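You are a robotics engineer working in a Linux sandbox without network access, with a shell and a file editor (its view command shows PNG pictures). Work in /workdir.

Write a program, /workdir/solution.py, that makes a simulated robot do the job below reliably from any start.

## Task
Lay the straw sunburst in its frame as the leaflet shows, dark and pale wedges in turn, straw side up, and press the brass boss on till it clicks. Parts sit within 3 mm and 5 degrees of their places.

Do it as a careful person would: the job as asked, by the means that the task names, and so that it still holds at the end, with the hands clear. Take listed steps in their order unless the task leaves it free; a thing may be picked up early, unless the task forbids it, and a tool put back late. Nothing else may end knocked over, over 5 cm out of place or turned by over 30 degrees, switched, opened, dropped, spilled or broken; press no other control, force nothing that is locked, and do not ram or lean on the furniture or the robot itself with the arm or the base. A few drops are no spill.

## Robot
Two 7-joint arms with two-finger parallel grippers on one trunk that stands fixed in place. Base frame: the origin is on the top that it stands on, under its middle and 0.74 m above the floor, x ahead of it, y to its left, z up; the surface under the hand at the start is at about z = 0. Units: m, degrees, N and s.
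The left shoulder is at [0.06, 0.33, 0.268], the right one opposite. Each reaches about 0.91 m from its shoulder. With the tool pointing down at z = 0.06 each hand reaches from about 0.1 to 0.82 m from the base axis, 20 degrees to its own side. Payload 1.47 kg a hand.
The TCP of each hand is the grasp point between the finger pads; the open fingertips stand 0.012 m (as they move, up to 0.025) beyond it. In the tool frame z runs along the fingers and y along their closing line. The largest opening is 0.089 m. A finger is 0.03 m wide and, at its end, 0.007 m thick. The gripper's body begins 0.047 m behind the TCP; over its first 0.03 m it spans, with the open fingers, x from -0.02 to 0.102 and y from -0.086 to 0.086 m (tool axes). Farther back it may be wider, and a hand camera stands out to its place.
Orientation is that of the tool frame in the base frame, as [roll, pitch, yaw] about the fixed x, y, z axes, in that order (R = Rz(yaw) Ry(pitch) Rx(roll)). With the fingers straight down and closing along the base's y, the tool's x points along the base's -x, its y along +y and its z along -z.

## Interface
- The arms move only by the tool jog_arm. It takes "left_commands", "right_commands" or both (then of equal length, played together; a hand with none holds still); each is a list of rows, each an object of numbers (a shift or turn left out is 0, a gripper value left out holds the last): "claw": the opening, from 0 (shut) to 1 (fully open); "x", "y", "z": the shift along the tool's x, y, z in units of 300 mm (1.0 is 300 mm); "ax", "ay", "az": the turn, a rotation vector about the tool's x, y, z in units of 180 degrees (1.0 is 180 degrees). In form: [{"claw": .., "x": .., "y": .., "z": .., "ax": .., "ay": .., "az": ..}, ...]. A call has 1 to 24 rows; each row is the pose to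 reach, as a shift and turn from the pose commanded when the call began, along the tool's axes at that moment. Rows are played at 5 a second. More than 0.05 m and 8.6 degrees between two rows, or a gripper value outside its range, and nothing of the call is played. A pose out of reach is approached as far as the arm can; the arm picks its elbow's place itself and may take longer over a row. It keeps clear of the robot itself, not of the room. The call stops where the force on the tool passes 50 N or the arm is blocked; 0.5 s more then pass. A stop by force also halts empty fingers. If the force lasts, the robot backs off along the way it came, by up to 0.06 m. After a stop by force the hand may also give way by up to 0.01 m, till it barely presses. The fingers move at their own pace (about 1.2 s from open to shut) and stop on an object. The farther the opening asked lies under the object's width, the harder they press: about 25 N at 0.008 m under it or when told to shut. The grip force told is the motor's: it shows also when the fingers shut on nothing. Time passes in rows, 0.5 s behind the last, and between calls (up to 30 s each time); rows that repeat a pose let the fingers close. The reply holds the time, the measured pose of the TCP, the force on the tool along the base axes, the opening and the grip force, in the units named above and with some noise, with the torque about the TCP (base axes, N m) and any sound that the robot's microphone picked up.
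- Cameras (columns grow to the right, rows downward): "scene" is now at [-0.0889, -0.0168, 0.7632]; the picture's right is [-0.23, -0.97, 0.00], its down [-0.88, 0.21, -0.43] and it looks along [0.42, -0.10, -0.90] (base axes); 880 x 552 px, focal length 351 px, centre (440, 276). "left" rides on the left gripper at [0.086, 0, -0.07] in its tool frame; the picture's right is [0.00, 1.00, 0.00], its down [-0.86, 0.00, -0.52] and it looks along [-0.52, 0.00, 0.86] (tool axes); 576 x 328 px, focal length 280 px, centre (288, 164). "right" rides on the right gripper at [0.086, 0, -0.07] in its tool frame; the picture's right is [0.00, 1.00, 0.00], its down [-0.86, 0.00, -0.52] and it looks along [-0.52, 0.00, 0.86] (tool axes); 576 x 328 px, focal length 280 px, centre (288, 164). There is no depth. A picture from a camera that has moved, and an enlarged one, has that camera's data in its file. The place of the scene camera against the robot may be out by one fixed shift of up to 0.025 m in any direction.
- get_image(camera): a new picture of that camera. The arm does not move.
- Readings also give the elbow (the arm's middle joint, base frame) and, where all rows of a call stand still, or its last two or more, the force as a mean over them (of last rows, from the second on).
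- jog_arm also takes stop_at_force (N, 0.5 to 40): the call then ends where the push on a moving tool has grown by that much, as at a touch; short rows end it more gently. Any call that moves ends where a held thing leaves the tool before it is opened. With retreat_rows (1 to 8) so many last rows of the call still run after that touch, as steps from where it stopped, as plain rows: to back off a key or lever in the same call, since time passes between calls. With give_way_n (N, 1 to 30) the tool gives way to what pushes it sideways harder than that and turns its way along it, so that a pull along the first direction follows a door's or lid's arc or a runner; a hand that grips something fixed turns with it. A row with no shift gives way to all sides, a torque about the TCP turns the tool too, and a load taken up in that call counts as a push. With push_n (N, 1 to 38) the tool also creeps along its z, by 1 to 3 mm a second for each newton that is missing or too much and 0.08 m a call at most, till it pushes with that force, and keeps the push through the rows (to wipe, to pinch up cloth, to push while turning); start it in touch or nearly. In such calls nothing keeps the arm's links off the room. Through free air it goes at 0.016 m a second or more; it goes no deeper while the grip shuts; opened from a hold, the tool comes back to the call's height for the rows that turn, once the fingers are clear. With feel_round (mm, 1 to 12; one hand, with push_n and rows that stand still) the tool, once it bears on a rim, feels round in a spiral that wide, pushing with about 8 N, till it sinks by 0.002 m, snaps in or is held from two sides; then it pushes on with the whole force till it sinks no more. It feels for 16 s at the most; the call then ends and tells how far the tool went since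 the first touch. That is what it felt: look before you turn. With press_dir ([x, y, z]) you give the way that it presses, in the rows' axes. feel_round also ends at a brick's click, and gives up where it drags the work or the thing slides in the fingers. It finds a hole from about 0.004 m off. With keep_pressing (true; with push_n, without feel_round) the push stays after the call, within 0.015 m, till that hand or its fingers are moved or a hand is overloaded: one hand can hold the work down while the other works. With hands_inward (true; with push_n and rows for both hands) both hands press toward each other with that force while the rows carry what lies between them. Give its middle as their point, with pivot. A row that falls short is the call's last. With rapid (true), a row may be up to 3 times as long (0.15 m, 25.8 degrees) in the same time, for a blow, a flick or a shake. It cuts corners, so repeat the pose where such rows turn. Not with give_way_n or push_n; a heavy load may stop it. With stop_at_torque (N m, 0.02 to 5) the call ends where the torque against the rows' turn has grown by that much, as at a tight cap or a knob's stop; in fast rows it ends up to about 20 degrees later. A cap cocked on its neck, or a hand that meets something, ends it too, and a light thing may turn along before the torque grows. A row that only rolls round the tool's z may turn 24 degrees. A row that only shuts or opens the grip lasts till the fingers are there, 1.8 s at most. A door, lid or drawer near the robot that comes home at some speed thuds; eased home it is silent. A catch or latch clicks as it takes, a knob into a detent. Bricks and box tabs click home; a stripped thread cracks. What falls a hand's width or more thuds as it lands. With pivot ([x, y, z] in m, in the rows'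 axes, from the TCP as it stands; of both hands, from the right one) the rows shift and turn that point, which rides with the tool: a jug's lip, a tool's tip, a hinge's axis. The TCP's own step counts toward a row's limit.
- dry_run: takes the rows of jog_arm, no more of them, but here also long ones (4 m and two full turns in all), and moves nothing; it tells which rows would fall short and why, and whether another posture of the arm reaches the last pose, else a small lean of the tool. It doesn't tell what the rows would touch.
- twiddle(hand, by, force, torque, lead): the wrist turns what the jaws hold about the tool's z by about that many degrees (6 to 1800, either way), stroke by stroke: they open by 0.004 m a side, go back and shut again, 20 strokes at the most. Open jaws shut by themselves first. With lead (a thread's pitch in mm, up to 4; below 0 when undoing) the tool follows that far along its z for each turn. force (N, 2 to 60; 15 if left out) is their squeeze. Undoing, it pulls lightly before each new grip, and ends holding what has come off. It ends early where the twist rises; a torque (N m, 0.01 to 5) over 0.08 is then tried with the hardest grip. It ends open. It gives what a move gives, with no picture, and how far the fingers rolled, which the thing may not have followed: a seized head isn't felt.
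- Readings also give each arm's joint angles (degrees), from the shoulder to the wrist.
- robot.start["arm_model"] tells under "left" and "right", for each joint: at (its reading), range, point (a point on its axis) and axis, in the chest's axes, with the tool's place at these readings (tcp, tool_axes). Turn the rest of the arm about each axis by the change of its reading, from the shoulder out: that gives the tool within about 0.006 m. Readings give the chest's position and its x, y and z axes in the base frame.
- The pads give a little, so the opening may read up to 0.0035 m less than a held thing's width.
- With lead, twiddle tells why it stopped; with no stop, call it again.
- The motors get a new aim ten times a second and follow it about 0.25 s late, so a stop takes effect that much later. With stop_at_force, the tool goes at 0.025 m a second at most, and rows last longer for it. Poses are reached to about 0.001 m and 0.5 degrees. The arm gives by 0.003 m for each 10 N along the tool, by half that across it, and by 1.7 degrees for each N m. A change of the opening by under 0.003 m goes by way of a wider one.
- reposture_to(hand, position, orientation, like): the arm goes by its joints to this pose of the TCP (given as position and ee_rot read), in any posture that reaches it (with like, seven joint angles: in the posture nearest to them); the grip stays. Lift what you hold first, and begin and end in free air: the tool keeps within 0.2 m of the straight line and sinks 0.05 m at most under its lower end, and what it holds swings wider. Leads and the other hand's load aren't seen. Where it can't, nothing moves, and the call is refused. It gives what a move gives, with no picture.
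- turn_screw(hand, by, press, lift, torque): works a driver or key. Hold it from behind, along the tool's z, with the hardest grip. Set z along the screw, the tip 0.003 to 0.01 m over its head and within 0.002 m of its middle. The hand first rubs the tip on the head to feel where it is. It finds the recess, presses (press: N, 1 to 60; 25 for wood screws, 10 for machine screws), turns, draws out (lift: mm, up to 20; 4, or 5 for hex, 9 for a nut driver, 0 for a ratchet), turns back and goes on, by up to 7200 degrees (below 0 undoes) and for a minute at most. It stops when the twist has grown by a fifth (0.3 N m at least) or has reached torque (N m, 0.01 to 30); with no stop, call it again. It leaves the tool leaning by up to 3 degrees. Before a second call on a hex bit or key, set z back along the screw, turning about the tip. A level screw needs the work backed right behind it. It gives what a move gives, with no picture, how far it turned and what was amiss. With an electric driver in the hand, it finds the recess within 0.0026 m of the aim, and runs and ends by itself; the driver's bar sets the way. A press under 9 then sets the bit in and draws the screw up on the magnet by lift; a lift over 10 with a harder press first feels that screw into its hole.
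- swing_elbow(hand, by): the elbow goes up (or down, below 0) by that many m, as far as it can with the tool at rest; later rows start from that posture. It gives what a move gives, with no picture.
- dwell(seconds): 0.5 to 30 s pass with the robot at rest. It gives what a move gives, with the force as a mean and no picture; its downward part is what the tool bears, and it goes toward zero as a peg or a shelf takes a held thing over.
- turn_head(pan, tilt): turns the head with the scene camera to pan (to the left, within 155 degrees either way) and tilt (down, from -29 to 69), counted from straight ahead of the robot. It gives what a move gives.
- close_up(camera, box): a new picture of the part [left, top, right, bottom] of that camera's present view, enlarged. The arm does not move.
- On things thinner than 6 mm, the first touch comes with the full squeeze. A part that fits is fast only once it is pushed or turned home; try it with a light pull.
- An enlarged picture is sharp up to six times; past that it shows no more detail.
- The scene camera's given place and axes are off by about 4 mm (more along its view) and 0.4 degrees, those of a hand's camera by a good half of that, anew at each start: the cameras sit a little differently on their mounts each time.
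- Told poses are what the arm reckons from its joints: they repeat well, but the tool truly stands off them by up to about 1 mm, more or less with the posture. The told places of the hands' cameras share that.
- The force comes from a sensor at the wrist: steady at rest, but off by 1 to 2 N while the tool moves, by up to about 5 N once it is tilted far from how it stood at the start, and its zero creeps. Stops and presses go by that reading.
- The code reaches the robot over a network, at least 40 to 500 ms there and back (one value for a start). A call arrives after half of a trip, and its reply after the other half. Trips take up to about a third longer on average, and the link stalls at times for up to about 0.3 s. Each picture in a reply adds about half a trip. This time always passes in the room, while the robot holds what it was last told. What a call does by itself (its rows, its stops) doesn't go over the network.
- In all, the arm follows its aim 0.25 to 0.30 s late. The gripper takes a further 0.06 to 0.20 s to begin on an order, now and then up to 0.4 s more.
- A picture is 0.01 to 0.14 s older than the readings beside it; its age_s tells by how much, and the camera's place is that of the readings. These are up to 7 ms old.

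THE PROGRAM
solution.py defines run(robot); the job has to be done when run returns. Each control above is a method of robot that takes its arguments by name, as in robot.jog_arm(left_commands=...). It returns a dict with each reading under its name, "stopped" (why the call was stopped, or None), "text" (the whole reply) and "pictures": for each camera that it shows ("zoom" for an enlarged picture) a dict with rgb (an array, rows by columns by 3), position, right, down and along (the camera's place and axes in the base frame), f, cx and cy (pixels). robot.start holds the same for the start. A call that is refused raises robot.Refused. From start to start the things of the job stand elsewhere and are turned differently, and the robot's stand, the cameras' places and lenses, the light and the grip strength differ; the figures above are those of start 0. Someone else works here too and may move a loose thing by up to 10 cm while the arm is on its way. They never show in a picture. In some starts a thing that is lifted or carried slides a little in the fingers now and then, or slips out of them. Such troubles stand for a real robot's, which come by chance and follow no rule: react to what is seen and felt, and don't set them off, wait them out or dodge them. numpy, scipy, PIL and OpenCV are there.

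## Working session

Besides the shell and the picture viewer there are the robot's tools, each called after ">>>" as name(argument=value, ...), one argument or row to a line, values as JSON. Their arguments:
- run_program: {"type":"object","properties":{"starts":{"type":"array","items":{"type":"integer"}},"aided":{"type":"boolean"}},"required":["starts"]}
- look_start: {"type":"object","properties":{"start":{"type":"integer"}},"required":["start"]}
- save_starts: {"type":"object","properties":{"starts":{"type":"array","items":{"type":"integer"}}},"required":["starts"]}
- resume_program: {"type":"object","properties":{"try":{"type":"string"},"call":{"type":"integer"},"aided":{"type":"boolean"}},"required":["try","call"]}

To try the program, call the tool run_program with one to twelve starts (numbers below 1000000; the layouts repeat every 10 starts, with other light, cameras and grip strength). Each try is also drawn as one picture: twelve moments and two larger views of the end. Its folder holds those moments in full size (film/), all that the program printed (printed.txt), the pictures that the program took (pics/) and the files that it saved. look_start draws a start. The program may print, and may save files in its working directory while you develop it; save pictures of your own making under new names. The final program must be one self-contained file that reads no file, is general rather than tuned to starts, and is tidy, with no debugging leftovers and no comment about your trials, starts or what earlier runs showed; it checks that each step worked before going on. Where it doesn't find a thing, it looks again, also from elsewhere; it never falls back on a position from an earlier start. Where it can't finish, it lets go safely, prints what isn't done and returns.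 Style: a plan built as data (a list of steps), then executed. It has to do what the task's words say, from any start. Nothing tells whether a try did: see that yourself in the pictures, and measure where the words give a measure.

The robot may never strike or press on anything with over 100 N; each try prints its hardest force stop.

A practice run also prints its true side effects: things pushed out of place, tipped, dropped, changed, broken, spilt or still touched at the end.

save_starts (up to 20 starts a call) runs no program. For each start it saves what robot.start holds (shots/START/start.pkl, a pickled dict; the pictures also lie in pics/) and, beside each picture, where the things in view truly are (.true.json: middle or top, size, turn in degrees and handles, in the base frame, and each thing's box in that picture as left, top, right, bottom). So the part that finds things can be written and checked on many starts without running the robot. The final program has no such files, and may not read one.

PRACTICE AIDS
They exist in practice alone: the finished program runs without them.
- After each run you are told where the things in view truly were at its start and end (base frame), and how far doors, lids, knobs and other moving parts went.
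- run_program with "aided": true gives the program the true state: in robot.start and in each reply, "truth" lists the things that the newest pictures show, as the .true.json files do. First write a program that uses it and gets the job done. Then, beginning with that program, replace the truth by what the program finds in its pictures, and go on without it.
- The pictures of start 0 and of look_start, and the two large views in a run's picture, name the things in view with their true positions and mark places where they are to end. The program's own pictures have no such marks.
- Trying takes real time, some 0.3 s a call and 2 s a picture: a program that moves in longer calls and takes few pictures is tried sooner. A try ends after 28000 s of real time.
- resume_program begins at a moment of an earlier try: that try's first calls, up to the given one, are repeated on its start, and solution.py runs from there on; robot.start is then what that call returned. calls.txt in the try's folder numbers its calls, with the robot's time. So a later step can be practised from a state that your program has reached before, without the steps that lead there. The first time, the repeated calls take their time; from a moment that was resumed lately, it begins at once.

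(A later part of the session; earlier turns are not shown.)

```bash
    def on_open_table(self, point):
        """Whether a point is on the table, beside the frame and within a hand's reach."""
        near = any(apart(pose(*point), arm.base) < 0.8 for arm in self.arms)
        return near and point[0] > -0.12 and not self.over_frame(point)

    def spare_places(self, arm, near):
        """Places close by where an arm could grip a part with ease, if nothing lay there."""
        return [spot for spot in SPARE_PLACES if 0.25 < apart(spot, arm.base) < 0.7 and apart(spot, near) < 0.35
                and not self.over_frame(spot[:3, 3], 0.03)]

    def seat_for(self, cell, arm, held, frame):
        """The pose that a part is to have. The boss is round, so it is turned to suit the arm."""
        if cell == HUB:
            return pose(*frame[:2, 3], frame[2, 3] + HUB_TOP, arm.bearing(frame) - yaw_of(inverse(held)))
        return frame @ seat_of(cell)

    def left_at(self, shape, place):
        """Remember where a part was left. Unless it lies plainly on the table, it will have to be traced."""
        if place[2, 2] > 0.98 and place[2, 3] < 0.005 and self.on_open_table(place[:3, 3]):
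            self.lead = None
            self.loose.append(Sighting(shape, pose(*place[:2, 3], 0.0, yaw_of(place)), 0.003))
        else:
            self.lead = place

    # -- Getting about

    def way_to(self, arm, goal, opening=None):
        """The poses that take a hand, with what it may hold, to a goal; or None."""
        laden = self.hold and self.hold.arm is arm
        points = self.hold.points if laden else hand_points(max(arm.opening, opening or 0.0))
        return arm.route(goal, points, self.obstacles())

    def can_travel(self, arm, goal, *onward):
        way = self.way_to(arm, goal)
        return way is not None and arm.can_follow(way + list(onward), None)

    def travel(self, arm, goal, opening=None):
        way = self.way_to(arm, goal, opening)
        if way is None:
            raise Trouble(f"the {arm.side} hand has no clear way")
        if self.hold and self.hold.arm is arm: dev_drop(self, arm, way)  # DEV
        arm.move(way, opening, pace=0.03 if self.hold else 0.045)

    def straighten(self, arm, parked=False):
        """Bring an arm to a plain posture."""
        if not arm.parked:
            try:
                self.travel(arm, arm.base @ arm.REST)
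            except Trouble:
                arm.move([at_height(arm.tool, arm.REST[2, 3])])
        arm.rest(parked)

    def park(self, but=None):
        """Swing the arms out to their sides."""
        for arm in reversed(self.arms):
            if arm is not but and not arm.parked:
                self.straighten(arm, parked=True)

    def use(self, arm):
        self.park(but=arm)
        if arm.parked or arm.askew:
            self.straighten(arm)

    def arms_for(self, place):
        """Both arms, the better one for a place first. The right one is nearer the frame."""
        return sorted(self.arms, key=lambda arm: apart(arm.base, place) - 0.12 * arm.sign)

    # -- Looking

    def scene_picture(self):
        return Picture(self.robot.get_image(camera="scene")["pictures"]["scene"])

    def overviews(self):
        """Pictures of the whole table from all three cameras, with the arms out of the way."""
        self.park()
        picture = self.scene_picture()
        picture.camera = self.frame @ inverse(self.frame_in_scene) @ picture.camera
        yield picture
        for arm in self.arms:
            yield arm.look()

    def look_at(self, place, height=0.20, twists=(0, 90, -90, 135, -135)):
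        """A picture of a place from the better hand's camera."""
        arm = self.arms_for(place)[0]
        self.use(arm)
        distance = np.clip(apart(arm.base, place), 0.26, 0.68)
        for back, aside, twist in product((0.0, 0.05, 0.10, 0.15), (0, 20, -20, 40, -40), twists):
            view = arm.base @ pose(yaw=arm.bearing(place) + aside) @ hand_at(distance - back, 0, height, twist)
            if (arm.may_reach(view) and room_for(carried(view, hand_points(FULL_OPENING)), self.obstacles()) > 0.025
                    and self.can_travel(arm, view)):
                self.travel(arm, view, FULL_OPENING)
                return arm.look()
        raise Trouble("a place can't be looked at")

    def look_round(self, place):
        """Pictures of a place from three sides."""
        side, pictures = 1 if self.arms_for(place)[0].twist(self.arms_for(place)[0].tool) < 0 else -1, []
        for twist in (90 * side, 0, -90 * side):
            with suppress(Trouble):
                pictures.append(self.look_at(place, 0.14, (twist, twist + 30, twist - 30)))
        return pictures or [self.look_at(place)]

    def note(self, picture):
        """Bring the list of loose parts up to date with a picture; returns the parts in it."""
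        fixed = [(LEAFLET, self.leaflet)] + moved(self.panel(), self.frame)
        found = [part for shapes in (SHAPES, [BOSS]) for part in find_parts(picture, shapes, fixed, self.on_open_table)]
        kept = [old for old in self.loose if not is_gone(picture, old, fixed)
                and not any(new.overlaps(old) and new.doubt < max(old.doubt, 0.0012) for new in found)]
        self.loose = kept + [new for new in found if not any(new.overlaps(old) for old in kept)]
        dev_stock(self, picture, found)  # DEV
        return found

    def search(self):
        """More and more pictures of the table."""
        yield from self.overviews()
        doubtful = sorted((part for part in self.loose if part.doubt > 0.0012), key=lambda part: -part.doubt)
        for place in SEARCH_PLACES + [part.place for part in doubtful]:
            with suppress(Trouble):
                yield self.look_at(place)

    def track_down(self, shape, lead, known):
        """A stray part near some place, or None. With `known`, the loose parts are taken to be where they were seen."""
        pictures, arm = self.look_round(lead), self.arms_for(lead)[0]
        scene = self.low_things(arm) if known else moved(self.panel(), arm.frame)
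        dev_case(self, pictures, shape, lead, arm)  # DEV
        place = trace(pictures, shape, lead, scene)
        self.lead = place
        if place is None:
            return None
        part = Sighting(shape, place, 0.001, stray=True)
        self.loose = [other for other in self.loose if not part.overlaps(other) or place[2, 3] > 0.008]
        return part

    def find(self, shape):
        """A part of some shape: the stray, if there is one, or else a loose one, searched for if need be."""
        if self.lead is not None and (stray := self.track_down(shape, self.lead, known=True)):
            return stray
        pictures = self.search()
        while not any(part.shape is shape for part in self.loose) and (picture := next(pictures, None)):
            self.note(picture)
        if parts := [part for part in self.loose if part.shape is shape]:
            return min(parts, key=lambda part: part.doubt)
        for lead in [self.frame] + SEARCH_PLACES:
            with suppress(Trouble):
                if stray := self.track_down(shape, lead, known=False):
                    return stray
        raise Impasse("the part isn't to be seen")

    def inspect(self, picture, part):
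        """Measure a part in a picture from close by, wherever near its old place it is now."""
        found = self.note(picture)
        guesses = [(new.place, 0.55) for new in found if new.shape is part.shape and apart(new.place, part.place) < 0.15]
        if not any(new.overlaps(part) and new.doubt < 0.0015 for new in found):
            guesses.append((part.place, 0.8))
        for guess, needed in sorted(guesses, key=lambda guess: apart(guess[0], part.place)):
            fit = fit_pose([picture], whole([part.shape.solid]), guess, moved(self.panel(), self.frame))
            dev('fit', fit.support, fit.count, mm(step_between(guess, fit.place)))  # DEV
            if fit.support > needed and fit.count > 15:
                seen = Sighting(part.shape, fit.place, 0.0005)
                self.loose = [other for other in self.loose if not other.overlaps(seen)] + [seen]
                return seen
        self.loose = [other for other in self.loose if other is not part]
        raise Trouble("it isn't where it was")

    def frame_in(self, picture, arm, rest):
        """The frame's pose as one picture of a hand camera shows it."""
        fit = fit_pose([picture], self.panel(), arm.frame, rest, (0.002, 0.002, 0.001, 0.05, 0.05, 0.5), (4, 3, 2))
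        dev('frame', fit.support, fit.count, mm(step_between(arm.frame, fit.place)))  # DEV
        return fit.place if fit.support > 0.45 and fit.count > 60 and apart(fit.place, arm.frame) < 0.003 else arm.frame

    def measure_hold(self):
        """Measure how the part lies in the fingers; returns the frame's pose in the same picture."""
        hold, arm = self.hold, self.hold.arm
        self.check_hold()
        picture, panel = arm.look(), moved(self.panel(), arm.frame)
        guess, body = hold.place, whole([hold.shape.solid])
        if hold.shape is BOSS:
            spread = (0.003, 0.001, 0.003, 0.2, 1.0, 1e-3)
        else:
            spread = (0.003, 0.001, 0.001, 0.2, 0.8, 3.0)
            guess = guess @ pose(x=(hold.opening - arm.opening) / hold.shape.taper)
        fit = fit_pose([picture], body, guess, panel, spread)
        if fit.support < 0.75:
            slides = [motion([x, 0, z, 0, pitch, 0]) for x in (0, 0.003, -0.003, 0.007, -0.007)
                      for z, pitch in ((0, 0), (-0.003, 0), (0, 6), (0, -6))]
            others = [fit_pose([picture], body, guess @ slide, panel, spread) for slide in slides]
            fit = max([fit] + [other for other in others if other.support > fit.support + 0.12
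                               and step_between(guess, other.place)[2] < 0.001], key=lambda fit: fit.support)
        dev('held', fit.support, fit.count, mm(step_between(hold.place, fit.place)), 'tilt', tilt_of(fit.place), 'op', arm.opening * 1e3)  # DEV
        if fit.support < 0.55:
            raise Trouble("it can't be made out in the fingers")
        hold.held, hold.opening = inverse(arm.tool) @ fit.place, arm.opening
        return self.frame_in(picture, arm, [(hold.shape.solid, fit.place)])

    # -- Taking a part

    def choices(self, arm, part, cell, purpose, tried):
        """The grips that an arm may have room and reach for, best first."""
        around, panel, choices = self.low_things(arm, but=part), moved(self.panel(), arm.frame), []
        for grip in grips_for(part.shape, lie_of(part.shape, part.place), purpose):
            tool = part.place @ grip.tool
            ends = [tool, self.seat_for(cell, arm, grip.held, arm.frame) @ grip.tool] if purpose == LAY else [tool]
            crowded = any(apart(tool, other.base) < 0.2 for other in self.arms if other is not arm)
            if crowded or not all(arm.may_reach(end) for end in ends):
                continue
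            hand = self.hand_room(tool, grip.span + 0.012, around)
            if hand < 0.006 or carried(tool, finger_points(grip.span))[:, 2].min() < 0.0005:
                continue
            opening, room = opening_for(tool, grip.span, around)
            seat_room = finger_room(ends[1], grip.span + RELEASE, panel) if purpose == LAY else np.inf
            if room < 0.0012 or seat_room < 0.0003:
                continue
            wants = [(0.004 - room) / 0.001, (0.002 - seat_room) / 0.001, (0.02 - hand) / 0.005,
                     (0.215 - arm.stretch(tool)) / 0.008, 2 * tried.count(grip)]
            wants += [(abs(arm.twist(end)) - 140) / 15 for end in ends]
            choices.append(Choice(arm, grip, tool, opening, grip.cost + np.maximum(wants, 0).sum()))
        # What one grip can't reach, most of the others at the same attitude can't either.
        ranks = Counter()
        for choice in sorted(choices, key=lambda choice: choice.cost):
            choice.cost += ranks[choice.grip.attitude]
            ranks[choice.grip.attitude] += 1
        return sorted(choices, key=lambda choice: choice.cost)[:20]

    def bears_out(self, choice, part, cell):
        """Whether a dry run finds that the hand can take a part and, if it is to, lay it."""
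        arm, grip, hand = choice.arm, choice.grip, hand_points(choice.opening)
        way, lifted, onward = arm.route(choice.view, hand, self.obstacles()), raised(choice.tool, CARRY_HEIGHT), []
        if grip.purpose == LAY:
            seat = self.seat_for(cell, arm, grip.held, arm.frame)
            points = np.vstack([hand, part_points(part.shape, grip.held)])
            onward = arm.route(at_height(seat, CARRY_HEIGHT) @ grip.tool, points, self.obstacles(), lifted)
            onward = onward and onward + [seat @ grip.tool]
        return way is not None and onward is not None and arm.can_follow(way + [choice.tool, lifted] + onward, choice.opening)

    def choose(self, part, cell, tried, before=None):
        """The best way to take a part, or None. An earlier choice is kept to if it is still good."""
        first = LAY if lie_of(part.shape, part.place) == UPRIGHT else TURN_OVER
        kinds = list(product((first, SHIFT), self.arms_for(part.place)))
        if before:
            kinds.sort(key=lambda kind: kind != (before.grip.purpose, before.arm))
        for purpose, arm in kinds:
            choices = self.choices(arm, part, cell, purpose, tried)
            if before:
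                choices.sort(key=lambda choice: choice.cost - 2 * (choice.grip.attitude == before.grip.attitude))
            dev('choices', arm.side, purpose, len(choices))  # DEV
            for afresh in (False, True) if choices else ():
                if afresh:
                    self.straighten(arm)
                elif arm.parked or not choices[0].in_view:
                    self.use(arm)
                for choice in choices:
                    if self.bears_out(choice, part, cell):
                        dev('chosen', purpose, choice.cost, choice.grip.attitude, 'grip', mm(step_between(DOWN, choice.grip.tool))[:3], 'open', (choice.opening - choice.grip.span) * 1e3, 'twist', arm.twist(choice.tool))  # DEV
                        return choice
                    dev('no', choice.cost, choice.grip.attitude)  # DEV
        return None

    def approach(self, part, cell, tried):
        """Bring a hand over a part; returns the part as seen from there, and the choice of grip if there is one."""
        choice = self.choose(part, cell, tried)
        for _ in range(0 if part.stray else 3):
            if choice:
                self.travel(choice.arm, choice.view, choice.opening)
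            old, part = part, self.inspect(choice.arm.look() if choice else self.look_at(part.place, 0.14), part)
            choice = self.choose(part, cell, tried, choice if part.overlaps(old) else None)
            if not choice or choice.in_view:
                break
        if choice and not choice.in_view:
            self.travel(choice.arm, choice.view, choice.opening)
        return part, choice

    def disturb(self, part):
        """Till it is known better, a part that is about to be touched counts as astray."""
        self.loose, self.lead = [other for other in self.loose if other is not part], part.place

    def take(self, part, choice):
        """Grip a part and lift it."""
        arm, grip = choice.arm, choice.grip
        arm.move([backed(choice.tool, 0.027)], choice.opening, pace=0.02)
        if abs(arm.opening - choice.opening) > 0.0015:
            arm.set_opening(choice.opening)
        arm.settle(backed(choice.tool, 0.025))
        self.disturb(part)
        if arm.feel_down(choice.tool, pace=0.003, force=4.0) > 0.0025:
            raise Trouble("the fingers met something on the way down")
        held = inverse(arm.tool) @ part.place
        arm.set_opening(0.0)
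        dev('gripped', grip.span * 1e3, arm.opening * 1e3, mm(step_between(choice.tool, arm.tool)), arm.read('joint angles'))  # DEV
        if not (0.004 if grip.purpose == SHIFT else grip.span - 0.004) < arm.opening < grip.span + 0.004:
            arm.set_opening(choice.opening)
            raise Trouble("the fingers didn't get it")
        # The pads have drawn the part to the middle between them.
        held = grip.held if grip.purpose == SHIFT else pose(y=(grip.held - held)[1, 3]) @ held
        self.hold, self.lead = Hold(arm, part.shape, lie_of(part.shape, part.place), held, arm.opening), None
        arm.move([raised(arm.tool, max(CARRY_HEIGHT - self.hold.bottom, 0.015))], pace=0.012)
        self.check_hold()

    def holds_on(self):
        return self.hold.arm.opening > max(0.004, self.hold.opening - 0.012)

    def check_hold(self):
        if not self.holds_on():
            raise Trouble("it has left the fingers")

    # -- Moving a part that can't be laid as it lies

    def drag(self, part):
        """Slide a part that no grip has room for, with the shut fingertips on its top."""
        arm = self.arms_for(part.place)[0]
        self.use(arm)
        around, spots = self.low_things(arm, but=part), self.spare_places(arm, part.place)
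        middle = carried(part.place, (0, 0, part.shape.height / 2))
        depth = part.shape.solid.entry(carried(inverse(part.place), middle + (0, 0, 1)), -part.place[2:3, :3])[0]
        top = middle + (0, 0, 1 - depth[0])
        shifts = np.array([np.r_[spot[:2, 3] - middle[:2], 0] for spot in spots])
        outline = part_points(part.shape, part.place)
        outline[:, 2] = outline[:, 2].min() + 0.004
        room = np.array([room_for(outline + share * shifts[:, None], around + self.obstacles())
                         for share in np.linspace(0, 1, 8)])
        merit = (np.minimum(room[-1], 0.025) + 3 * np.minimum(room.min(0) - np.minimum(room[0], 0.003), 0)
                 - 0.08 * np.linalg.norm(shifts, axis=1))
        for shift, lean, twist in product(shifts[np.argsort(-merit)[:4]], (0, 12, 20, 28), (0, 90, -90, 45, -45, 135, -135)):
            tool = fingertips_on(top, pose(yaw=arm.bearing(part.place)) @ motion([0, 0, 0, 0, lean, 0]) @ hand_at(0, 0, 0, twist))
            way = list(takewhile(lambda step: arm.may_reach(step) and finger_room(step, 0.0, around) > 0.001
                                 and self.hand_room(step, 0.0, around) > 0.008,
                                 [tool] + in_steps([tool, pose(*shift) @ tool], 0.005)))
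            if len(way) > 3 and self.can_travel(arm, raised(tool, LOOK_RISE), tool, way[-1]):
                break
        else:
            raise Trouble("no hand can get at it")
        dev('drag', top * 1e3, shift * 1e3, len(way), lean, twist)  # DEV
        self.travel(arm, raised(tool, LOOK_RISE), 0.0)
        arm.set_opening(0.0)
        arm.move([raised(tool, 0.012)], pace=0.015)
        self.disturb(part)
        rise = arm.feel_down(raised(tool, -0.005)) - 0.005
        arm.move([raised(tool, rise - 0.0015)])
        arm.move([raised(way[-1], rise - 0.0015)], pace=0.005, stop_at_force=10.0)
        dev('dragged', rise * 1e3, arm.read('contact_force'))  # DEV
        arm.move([raised(arm.tool, LOOK_RISE)], pace=0.015)
        self.left_at(part.shape, way[-1] @ inverse(tool) @ part.place)

    def turn_over(self):
        """Pass the held wedge to the other hand, which takes it from the straw side."""
        hold, giver = self.hold, self.hold.arm
        taker = next(arm for arm in self.arms if arm is not giver)
        middle = carried(inverse(hold.held), finger_points(hold.opening))[:, 0].max() + 0.004 + PAD_HALF
        options = []
        for spot, end, heading in product(MEETING_PLACES, (0, 180), (0, 180)):
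            grip, span = tool_on(hold.shape, UPRIGHT, middle, end, 0, deep_height(hold.shape))
            take = spot @ motion([0, 0, 0, 90 * taker.sign, 0, 0]) @ pose(yaw=heading) @ DOWN
            give = hold.tool_for(take @ inverse(grip))
            if give[2, 2] < 0.3:
                options.append((abs(giver.twist(give)) + abs(taker.twist(take)), grip, give, take))
        options.sort(key=lambda option: option[0] // 100)
        giver.move([at_height(giver.tool, MEETING_PLACES[0][2, 3])], pace=0.02)
        for _, grip, give, take in options:
            if self.can_travel(giver, give):
                break
        else:
            raise Trouble("the hands have nowhere to meet")
        dev('turn over', hold.lie, middle * 1e3, mm(step_between(np.eye(4), give)), mm(step_between(np.eye(4), take)))  # DEV
        self.travel(giver, give)
        self.check_hold()
        take, opening = hold.place @ grip, min(span + 0.016, FULL_OPENING)
        try:
            self.straighten(taker)
            self.travel(taker, backed(take, 0.07), opening)
            taker.set_opening(opening)
            taker.move([backed(take, 0.025)], pace=0.012)
            taker.move([take], pace=0.003, stop_at_force=4.0)
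            taker.set_opening(0.0)
            dev('taken', span * 1e3, taker.opening * 1e3, taker.read('contact_force'), giver.read('joint angles'), taker.read('joint angles'))  # DEV
            if taker.opening < span - 0.008:
                raise Trouble("the other hand didn't get it")
            self.hold = Hold(taker, hold.shape, UPRIGHT, inverse(grip), taker.opening)
        finally:
            free = taker if self.hold is hold else giver
            free.set_opening(min(max(free.opening, span) + 0.016, FULL_OPENING))
            free.move([backed(free.tool, 0.07)], pace=0.012)
            self.straighten(free, parked=True)

    def set_aside(self):
        """Put the held part down on a free patch of the table, turned so that it can be gripped from either end."""
        hold, arm = self.hold, self.hold.arm
        lying = inverse(hold.held @ hold.shape.lies[hold.lie])
        spots = np.array([pose(*spot[:2, 3], 0, arm.bearing(spot) + twist - yaw_of(lying)) @ lying
                          for spot in self.spare_places(arm, arm.tool) for twist in (65, -65, 115, -115)])
        points = np.vstack([finger_points(hold.opening + 0.02)[::12], part_points(hold.shape, hold.held)[::2]])
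        things = self.low_things(arm)
        room = np.minimum(room_for(carried_by_each(spots, points) * (1, 1, 0) + (0, 0, 0.004), things),
                          room_for(carried_by_each(spots, hand_points(hold.opening)[::3]), self.obstacles()) - 0.01)
        merit = np.minimum(room, 0.035) - 0.04 * np.linalg.norm(spots[:, :2, 3] - arm.tool[:2, 3], axis=1)
        for tool in spots[np.argsort(-merit)[:40]]:
            above = at_height(tool, max(arm.tool[2, 3], tool[2, 3] + CARRY_HEIGHT))
            if self.hand_room(tool, hold.opening, things) > 0.008 and self.can_travel(arm, above, tool):
                dev('aside', mm(step_between(np.eye(4), tool @ hold.held)))  # DEV
                self.travel(arm, above)
                arm.move([raised(tool, 0.02)], pace=0.02)
                return self.put_down()
        raise Trouble("there is no room to put it down")

    # -- Letting go

    def release(self):
        """Let go and rise clear; returns where the part was left."""
        hold, arm = self.hold, self.hold.arm
        self.hold, self.lead = None, hold.place
        arm.set_opening(min(max(arm.opening, hold.opening) + RELEASE, FULL_OPENING))
        arm.move([raised(arm.tool, 0.024)], pace=0.006)
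        arm.move([raised(arm.tool, 0.035)], FULL_OPENING, pace=0.012)
        return self.lead

    def put_down(self):
        """Lower the held part where it is till it bears, and let go."""
        hold, arm = self.hold, self.hold.arm
        left = arm.feel_down(raised(arm.tool, -hold.bottom - 0.004), pace=0.002)
        dev('put down', left * 1e3 - 4)  # DEV
        self.check_hold()
        self.left_at(hold.shape, self.release())

    def let_go(self):
        """Set a held part aside, if there is one, and get the hands clear of the table."""
        if self.hold:
            hold, arm, last = self.hold, self.hold.arm, self.hold.place
            arm.set_opening(0.0)
            with suppress(Trouble):
                self.check_hold()
                arm.move([raised(arm.tool, max(CARRY_HEIGHT - hold.bottom, 0.0))], pace=0.01)
                self.set_aside()
            if self.hold and self.holds_on():
                self.put_down()
            elif self.hold:
                dev('fallen', mm(step_between(np.eye(4), hold.place)))  # DEV
                self.hold, self.lead = None, hold.place
        for arm in self.arms:
            if arm.tool[2, 3] < 0.09:
                arm.move([at_height(arm.tool, 0.09)], pace=0.015)

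    def retry(self, name, attempt, times=14):
        """Repeat an attempt till it tells that it is done."""
        for _ in range(times):
            try:
                self.let_go()
                if attempt():
                    return
            except Trouble as trouble:
                print(f"{name}: {trouble}.")
                dev('TROUBLE', trouble)  # DEV
        raise Impasse("all attempts failed")

    # -- Laying a part

    def bring(self, part, cell, tried):
        """Bring a part over its place; tells whether it is there, or has only been put where it is easier to take."""
        dev('part', part.shape.name, mm(step_between(np.eye(4), part.place)), part.doubt * 1e3)  # DEV
        part, choice = self.approach(part, cell, tried)
        if not choice:
            self.drag(part)
            return False
        arm, grip = choice.arm, choice.grip
        tried.append(grip)
        self.take(part, choice)
        if grip.purpose == LAY:
            self.travel(arm, self.hold.tool_for(at_height(self.seat_for(cell, arm, grip.held, arm.frame), CARRY_HEIGHT)))
            return True
        if grip.purpose == TURN_OVER:
            self.turn_over()
        self.set_aside()
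        return False

    def line_up(self, cell, frame, height, outward=0.0):
        """The tool's pose that holds the part at some height over its seat."""
        hold = self.hold
        seat = self.seat_for(cell, hold.arm, hold.held, frame) @ pose(x=outward)
        return hold.tool_for(raised(seat, height))

    def seat_wedge(self, cell):
        """Lower the held wedge past the hub and the rim into its cell."""
        hold, arm = self.hold, self.hold.arm
        over_hub, over_rim = HUB_TOP - FLOOR + 0.004, RIM_TOP - FLOOR + 0.004
        for nudge in (-0.0003, -0.0010, 0.0003):
            frame = self.measure_hold()
            seated = self.line_up(cell, frame, 0.0)
            if tilt_of(seated) > 6 or finger_room(seated, hold.opening + 0.003, moved(self.panel(), frame)) < -0.0005:
                raise Trouble("it has slid too far in the fingers")
            arm.settle(self.line_up(cell, frame, over_hub, 0.0012))
            left = arm.feel_down(self.line_up(cell, frame, over_rim, 0.0012), pace=0.002)
            if left < 0.002:
                for _ in range(3):
                    frame = self.measure_hold()
                    target = self.line_up(cell, frame, over_rim, nudge)
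                    step = step_between(arm.tool, target)
                    arm.settle(target)
                    if np.linalg.norm(step[:2]) < 0.0025 and np.linalg.norm(step[3:]) < 1.5:
                        break
                left = arm.feel_down(self.line_up(cell, frame, -0.003, nudge)) - 0.003
            else:
                left += over_rim
            dev('down', left * 1e3, mm(step_between(self.line_up(cell, frame, 0, nudge), arm.tool)), arm.read('joint angles'))  # DEV
            if left < 0.002:
                return
            arm.move([self.line_up(cell, frame, over_hub + 0.004, 0.0006)], pace=0.005)
        raise Trouble("it doesn't go down into its cell")

    def accept(self, cell, place, frame):
        """Tell whether a wedge at some pose lies in its cell, and if so, count it as laid."""
        corners = shape_for(cell).solid.corners
        off = carried(inverse(frame @ seat_of(cell)) @ place, corners) - corners
        dev('off seat', cell, np.abs(off).max(0) * 1e3)  # DEV
        if (np.abs(off) > (0.0025, 0.002, 0.0015)).any():
            return False
        self.laid[cell], self.lead = inverse(frame) @ place, None
        return True

    def check_wedge(self, cell, arm):
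        """Look whether the wedge that was just let go lies in its cell."""
        picture, body = arm.look(), whole([shape_for(cell).solid])
        frame = self.frame_in(picture, arm, moved(body, arm.frame @ seat_of(cell)))
        fit = fit_pose([picture], body, frame @ seat_of(cell), moved(self.panel(), frame),
                       (0.003, 0.003, 1e-6, 1e-3, 1e-3, 3.0), (5, 3, 2))
        dev('seated', cell, fit.support, fit.count, mm(step_between(frame @ seat_of(cell), fit.place)))  # DEV
        return fit.support > 0.65 and fit.count > 20 and self.accept(cell, fit.place, frame)

    def seat_boss(self):
        """Lower the held boss onto the hub's pin."""
        hold, arm = self.hold, self.hold.arm
        for each in self.arms:
            each.clicked = False
        for _ in range(3):
            for _ in range(2):
                frame = self.measure_hold()
                arm.settle(self.line_up(HUB, frame, PIN_TOP - HUB_TOP + 0.003))
            left = arm.feel_down(self.line_up(HUB, frame, 0.0))
            dev('boss down', left * 1e3)  # DEV
            if left > 0.003:
                arm.play([arm.tool] * 10, push_n=8, feel_round=2)
                dev('felt', arm.reading['stopped'], mm(step_between(self.line_up(HUB, frame, 0.0), arm.tool)))  # DEV
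            frame = self.measure_hold()
            dev('boss at', mm(step_between(frame, hold.place)))  # DEV
            if hold.place[2, 3] - frame[2, 3] < HUB_TOP + 0.004 and apart(hold.place, frame) < 0.003:
                return
            arm.move([raised(arm.tool, 0.006)], pace=0.003)
        raise Trouble("it doesn't go onto the pin")

    # -- The plan's steps

    def survey(self):
        """Find the frame and the leaflet."""
        self.park()
        for pan, tilt in HEAD_VIEWS:
            self.robot.turn_head(pan=pan, tilt=tilt)
            picture = self.scene_picture()
            self.frame_in_scene = find_frame(picture, lift=0.03)
            if self.frame_in_scene is not None:
                picture.camera = raised(picture.camera, -self.frame_in_scene[2, 3])
                leaflet = find_leaflet(picture)
                if leaflet is not None:
                    self.frame, self.leaflet = at_height(self.frame_in_scene, 0.0), at_height(leaflet, 0.0)
                    return
        raise Impasse("the frame or the leaflet isn't to be seen")

    def sight_in(self, index):
        """Look at the frame from all round with one hand, which also tells how its camera truly sits."""
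        arm = self.arms[index]
        self.use(arm)
        for extra in (0.0, 0.03, 0.06):
            pictures, frame = [], None
            for twist, aside, height in ((-135, 0, 0.15), (-45, 0.03, 0.10), (45, -0.03, 0.10), (135, 0, 0.10)):
                centre = pose(*(self.frame if frame is None else frame)[:2, 3], 0, arm.bearing(self.frame) + twist)
                self.travel(arm, centre @ hand_at(0.03, aside, height + extra, 0), FULL_OPENING)
                pictures.append(arm.look())
                frame = find_frame(pictures[-1]) if frame is None else frame
            if frame is not None:
                fit, mount = calibrate(pictures, whole(FRAME_SOLIDS), frame, np.eye(4))
                dev('calibrated', arm.side, fit.support, fit.count, mm(step_between(np.eye(4), fit.place)), mm(step_between(np.eye(4), mount)))  # DEV
                if fit.support > 0.6:
                    arm.frame, arm.mount = fit.place, mount
                    self.leaflet = fit.place @ inverse(self.frame) @ self.leaflet
                    self.frame = fit.place
                    return
        raise Impasse(f"the {arm.side} hand's camera can't make out the frame")

    def take_stock(self):
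        for picture in self.overviews():
            self.note(picture)

    def lay(self, cell):
        tried = []

        def attempt():
            part = self.find(shape_for(cell))
            if part.stray and self.accept(cell, part.place, self.arms_for(part.place)[0].frame):
                return True
            if not self.bring(part, cell, tried):
                return False
            arm = self.hold.arm
            self.seat_wedge(cell)
            self.release()
            return self.check_wedge(cell, arm)

        dev('=====', cell)  # DEV
        self.retry(f"The wedge for cell {cell}", attempt)

    def check_panel(self):
        """Look whether each cell still shows straw all over; one that doesn't is laid again."""
        pictures, frame = self.look_round(self.frame), self.arms_for(self.frame)[0].frame
        panel = moved(self.panel(), frame)
        shares = {cell: straw_share(pictures, shape_for(cell), frame @ place, panel) for cell, place in self.laid.items()}
        dev('shares', np.array(list(shares.values())))  # DEV
        for cell in [cell for cell, share in shares.items() if share < 0.85]:
            self.lead = frame @ self.laid.pop(cell)
            self.lay(cell)

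    def set_boss(self):
        """Put the boss on the hub's pin."""
        tried = []

        def attempt():
            part = self.find(BOSS)
            on_pin = part.stray and np.linalg.norm(part.place[:3, 3] - raised(self.frame, HUB_TOP)[:3, 3]) < 0.002
            if not on_pin:
                if not self.bring(part, HUB, tried):
                    return False
                self.seat_boss()
                self.release()
            self.lead, self.boss_on = None, True
            return True

        dev('===== boss')  # DEV
        self.retry("The boss", attempt)

    def press_boss(self):
        """Press on the boss with shut fingers till it clicks. If it doesn't, it is put on anew."""
        def attempt():
            if not self.boss_on:
                self.set_boss()
            arm = self.arms_for(self.frame)[0]
            self.use(arm)
            home = hand_at(*arm.frame[:2, 3], HUB_TOP + BOSS_HEIGHT + tip_length(0.0), arm.bearing(arm.frame))
            self.travel(arm, raised(home, 0.04))
            arm.set_opening(0.0)
            arm.move([raised(home, 0.012)], pace=0.01)
            left = arm.feel_down(raised(home, -0.003)) - 0.003
            for force in (15, 25, 38) if left > -0.002 else ():
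                arm.play([arm.tool] * 10, push_n=force)
                dev('press', force, left * 1e3, mm(step_between(home, arm.tool)), [a.clicked for a in self.arms])  # DEV
                if any(each.clicked for each in self.arms) and arm.tool[2, 3] - home[2, 3] < 0.001:
                    arm.move([raised(home, 0.04)], pace=0.01)
                    return True
            self.lead, self.boss_on = raised(self.frame, HUB_TOP), False
            raise Trouble("it hasn't clicked")

        self.retry("The boss", attempt, times=3)

    def clear_hands(self):
        self.let_go()
        self.park()


# The leaflet's steps 2 to 5: the dark wedges first, then the pale ones between them.
LEAFLET_STEPS = ((1, 15, 13, 11), (7, 9, 3, 5), (2, 0, 14, 12), (4, 6, 8, 10))

PLAN = [("find the frame and the leaflet", Job.survey),
        ("sight in the left hand", Job.sight_in, 1),
        ("sight in the right hand", Job.sight_in, 0),
        ("find the parts", Job.take_stock),
        *[(f"lay the {'dark' if cell % 2 else 'pale'} wedge of cell {cell}", Job.lay, cell)
          for cells in LEAFLET_STEPS for cell in cells],
        ("check the panel", Job.check_panel),
        ("put the boss on", Job.set_boss),
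        ("press the boss till it clicks", Job.press_boss),
        ("clear the hands", Job.clear_hands)]


def run(robot):
    robot = Spy(robot)  # DEV
    job = Job(robot)
    for index, (_, step, *arguments) in enumerate(PLAN):
        if dev_step(job, index): continue  # DEV
        try:
            step(job, *arguments)
        except (Trouble, Impasse) as trouble:
            with suppress(Trouble):
                job.clear_hands()
            dev_time()  # DEV
            print(f"Stopped: {trouble}. Not done: {'; '.join(name for name, *_ in PLAN[index:])}.")
            return
    dev_time()  # DEV
    print("The sunburst is laid and the boss has clicked home.")
EOF
python - <<'EOF'
from sub import sub
sub('src/a_head.py',[("from itertools import product","from itertools import product, takewhile")])
sub('src/g_job.py',[("hold, arm, last = self.hold, self.hold.arm, self.hold.place","hold, arm = self.hold, self.hold.arm")])
sub('src/d_find.py',[("MAP_STEP = 0.004",'''def straw_share(pictures, shape, place, scene):
    """How much of a wedge's top shows straw, of what some pictures show of it."""
    points = carried(place, np.vstack([stacked(dotted(size * shape.outline, 0.004), shape.height) for size in (0.3, 0.6)]))
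    straw = []
    for picture in pictures:
        pixels = picture.project(points)
        shown = picture.inside(pixels, 2) & (picture.expected(scene, pixels)[0] > np.linalg.norm(points - picture.eye, axis=1) - 0.001)
        columns, rows = pixels[shown].astype(int).T
        straw += list(straw_mask(picture)[rows, columns][~grown(glare_mask(picture), 6)[rows, columns]])
    return np.mean(straw) if straw else 0.0


MAP_STEP = 0.004''')])
sub('devtail.py',[
("def dev(*a): print(f'[{CLOCK[0]:.0f}s #{CLOCK[1]} w{time.time()-T0:.0f}]',*[round(float(x),2) if isinstance(x,(float,np.floating)) else x for x in a])",
'''LOG=open('log.txt','w'); TRUTH=[None]; CASES=[0]; DROP=0.0; RNG=np.random.default_rng()
def dev(*a): print(f'[{CLOCK[0]:.0f}s #{CLOCK[1]} w{time.time()-T0:.0f}]',*[round(float(x),2) if isinstance(x,(float,np.floating)) else x for x in a],file=LOG,flush=True)
def dev_case(job,pictures,shape,lead,arm):
    CASES[0]+=1; dev('case',CASES[0],shape.name)
    st=dev_state(job,-1); st.update(shape=shape.name,lead=lead,side=job.arms.index(arm),truth=TRUTH[-3:],
      pictures=[dict(jpg=cv2.imencode('.png',p.rgb.astype(np.uint8))[1],f=p.focal,centre=p.centre,camera=p.camera,tool=p.tool) for p in pictures])
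    pickle.dump(st,open(f'case_{CASES[0]:02d}.pkl','wb'))
def dev_drop(job,arm,way):
    if RNG.random()>=DROP or tilt_of(arm.tool)>30 or tilt_of(way[-1])>30 or not job.over_frame(way[-1][:3,3]): return
    steps=in_steps([arm.tool]+way,0.03); near=[i for i,T in enumerate(steps) if job.over_frame(T[:3,3],0.02)]
    k=int(RNG.choice(near+near[:2])); wild=RNG.random()<0.4
    arm.move(steps[:k+1],pace=0.031)
    if wild: arm.move([raised(arm.tool,0.03)@motion([0,0,0,RNG.choice([-1,1])*RNG.uniform(25,40),0,0])])
    dev('INJECTED DROP',wild); arm.set_opening(FULL_OPENING); raise Trouble('injected drop')'''),
("            CLOCK[0]=o.get('clock',CLOCK[0])","            CLOCK[0]=o.get('clock',CLOCK[0])\n            if n=='get_image': TRUTH.append(o.get('truth')); del TRUTH[:-4]"),
])
sub('dev.py',[("exec(compile(src,'solution','exec'))","exec(compile(src,'solution','exec'))\ndef dev(*a): print(*[round(float(x),2) if isinstance(x,(float,np.floating)) else x for x in a])")])
open('lg.sh','w').write('''#!/bin/bash
# lg.sh RUN : brief log
grep -v -E '\\] (stock|frame|choices|no |fit )' runs/$1*/log.txt | cut -c1-${2:-170}
''')
EOF
./build.sh dev; cat t2.py; cat t5.py | head -30
```

```text
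from dev import *
def kind(sh): return {0:.062,1:.088,2:.128,3:.129,4:.107,5:.129,6:.128,7:.088}[SHAPES.index(sh)]
def lv(p): return (0.0,) if p[0]>-.2 and min(np.hypot(p[0]-.06,p[1]-.33),np.hypot(p[0]-.06,p[1]+.33))<.8 else ()
for s in range(10):
    truth=[t for c in ('scene','left','right') for t in json.load(open(f'shots/{s}/pics/000_{c}.true.json'))['things']]
    for c in ('scene','left','right'):
        p=pic(f'shots/{s}/pics/000_{c}.png'); t=time.time()
        if c=='scene':
            fr=find_frame(p,.03)
            if fr is not None: p.camera=raised(p.camera,-fr[2,3])
            lf=find_leaflet(p); ign=[(LEAFLET,lf)] if lf is not None else []
        t=time.time()
        F=find_parts(p,SHAPES,ign,lv); B=find_parts(p,[BOSS],ign,lv); dt=time.time()-t
        good=[];bad=[]
        for f in F:
            mid=carried(f.place,np.r_[(f.shape.outline.max(0)+f.shape.outline.min(0))/2,0])
            tr=min(truth,key=lambda t:np.linalg.norm(t['centre'][:2]-mid[:2])); d=np.linalg.norm(tr['centre'][:2]-mid[:2])
            ok=d<.04 and tr['size'][0]==kind(f.shape) and abs(wrapped(tr['yaw']-yaw_of(f.place)))<12
            (good if ok else bad).append(round(f.doubt*1e3,1) if ok else (round(f.doubt*1e3,1),mid[:2].round(2).tolist()))
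        print(s,c,round(dt,1),'good',np.sort(good),'bad',[(float(a),b) for a,b in bad],'boss',[(round(float(b.doubt)*1e3,1),b.place[:2,3].round(2).tolist()) for b in B])
exec(open('dev.py').read())
ims=[]
for f in [f'shots/{s}/pics/000_scene.png' for s in range(10)]+['runs/011_start1/pics/234_scene.png','runs/010_start1/pics/015_scene.png']:
    p=pic(f); t=time.time(); F=find_frame(p,.03); z=F[2,3]; p.camera=pose(z=-z)@p.camera; F=pose(z=-z)@F; L=find_leaflet(p); t=time.time()-t
    a=fit_pose([p],whole(FRAME_SOLIDS),F) if F is not None else None
    b=fit_pose([p],whole([LEAFLET]),L,spread=(.02,.02,1e-6,1e-3,5,3)) if L is not None else None
    print(f[:12],round(t,1),round(z*1e3,1),F is not None and (mm(step_between(np.eye(4),F))[[0,1,5]],round(a.support,2),a.count),L is not None and (mm(step_between(np.eye(4),L))[[0,1,2,5]],mm(step_between(L,b.place))[[0,1,4]],round(b.support,2),b.count))
    ims.append(draw(p,([(LEAFLET,L)] if L is not None else [])+(whole(FRAME_SOLIDS[:1],F) if F is not None else []),k=1)[:330,200:700])
sheet(ims,4)
```

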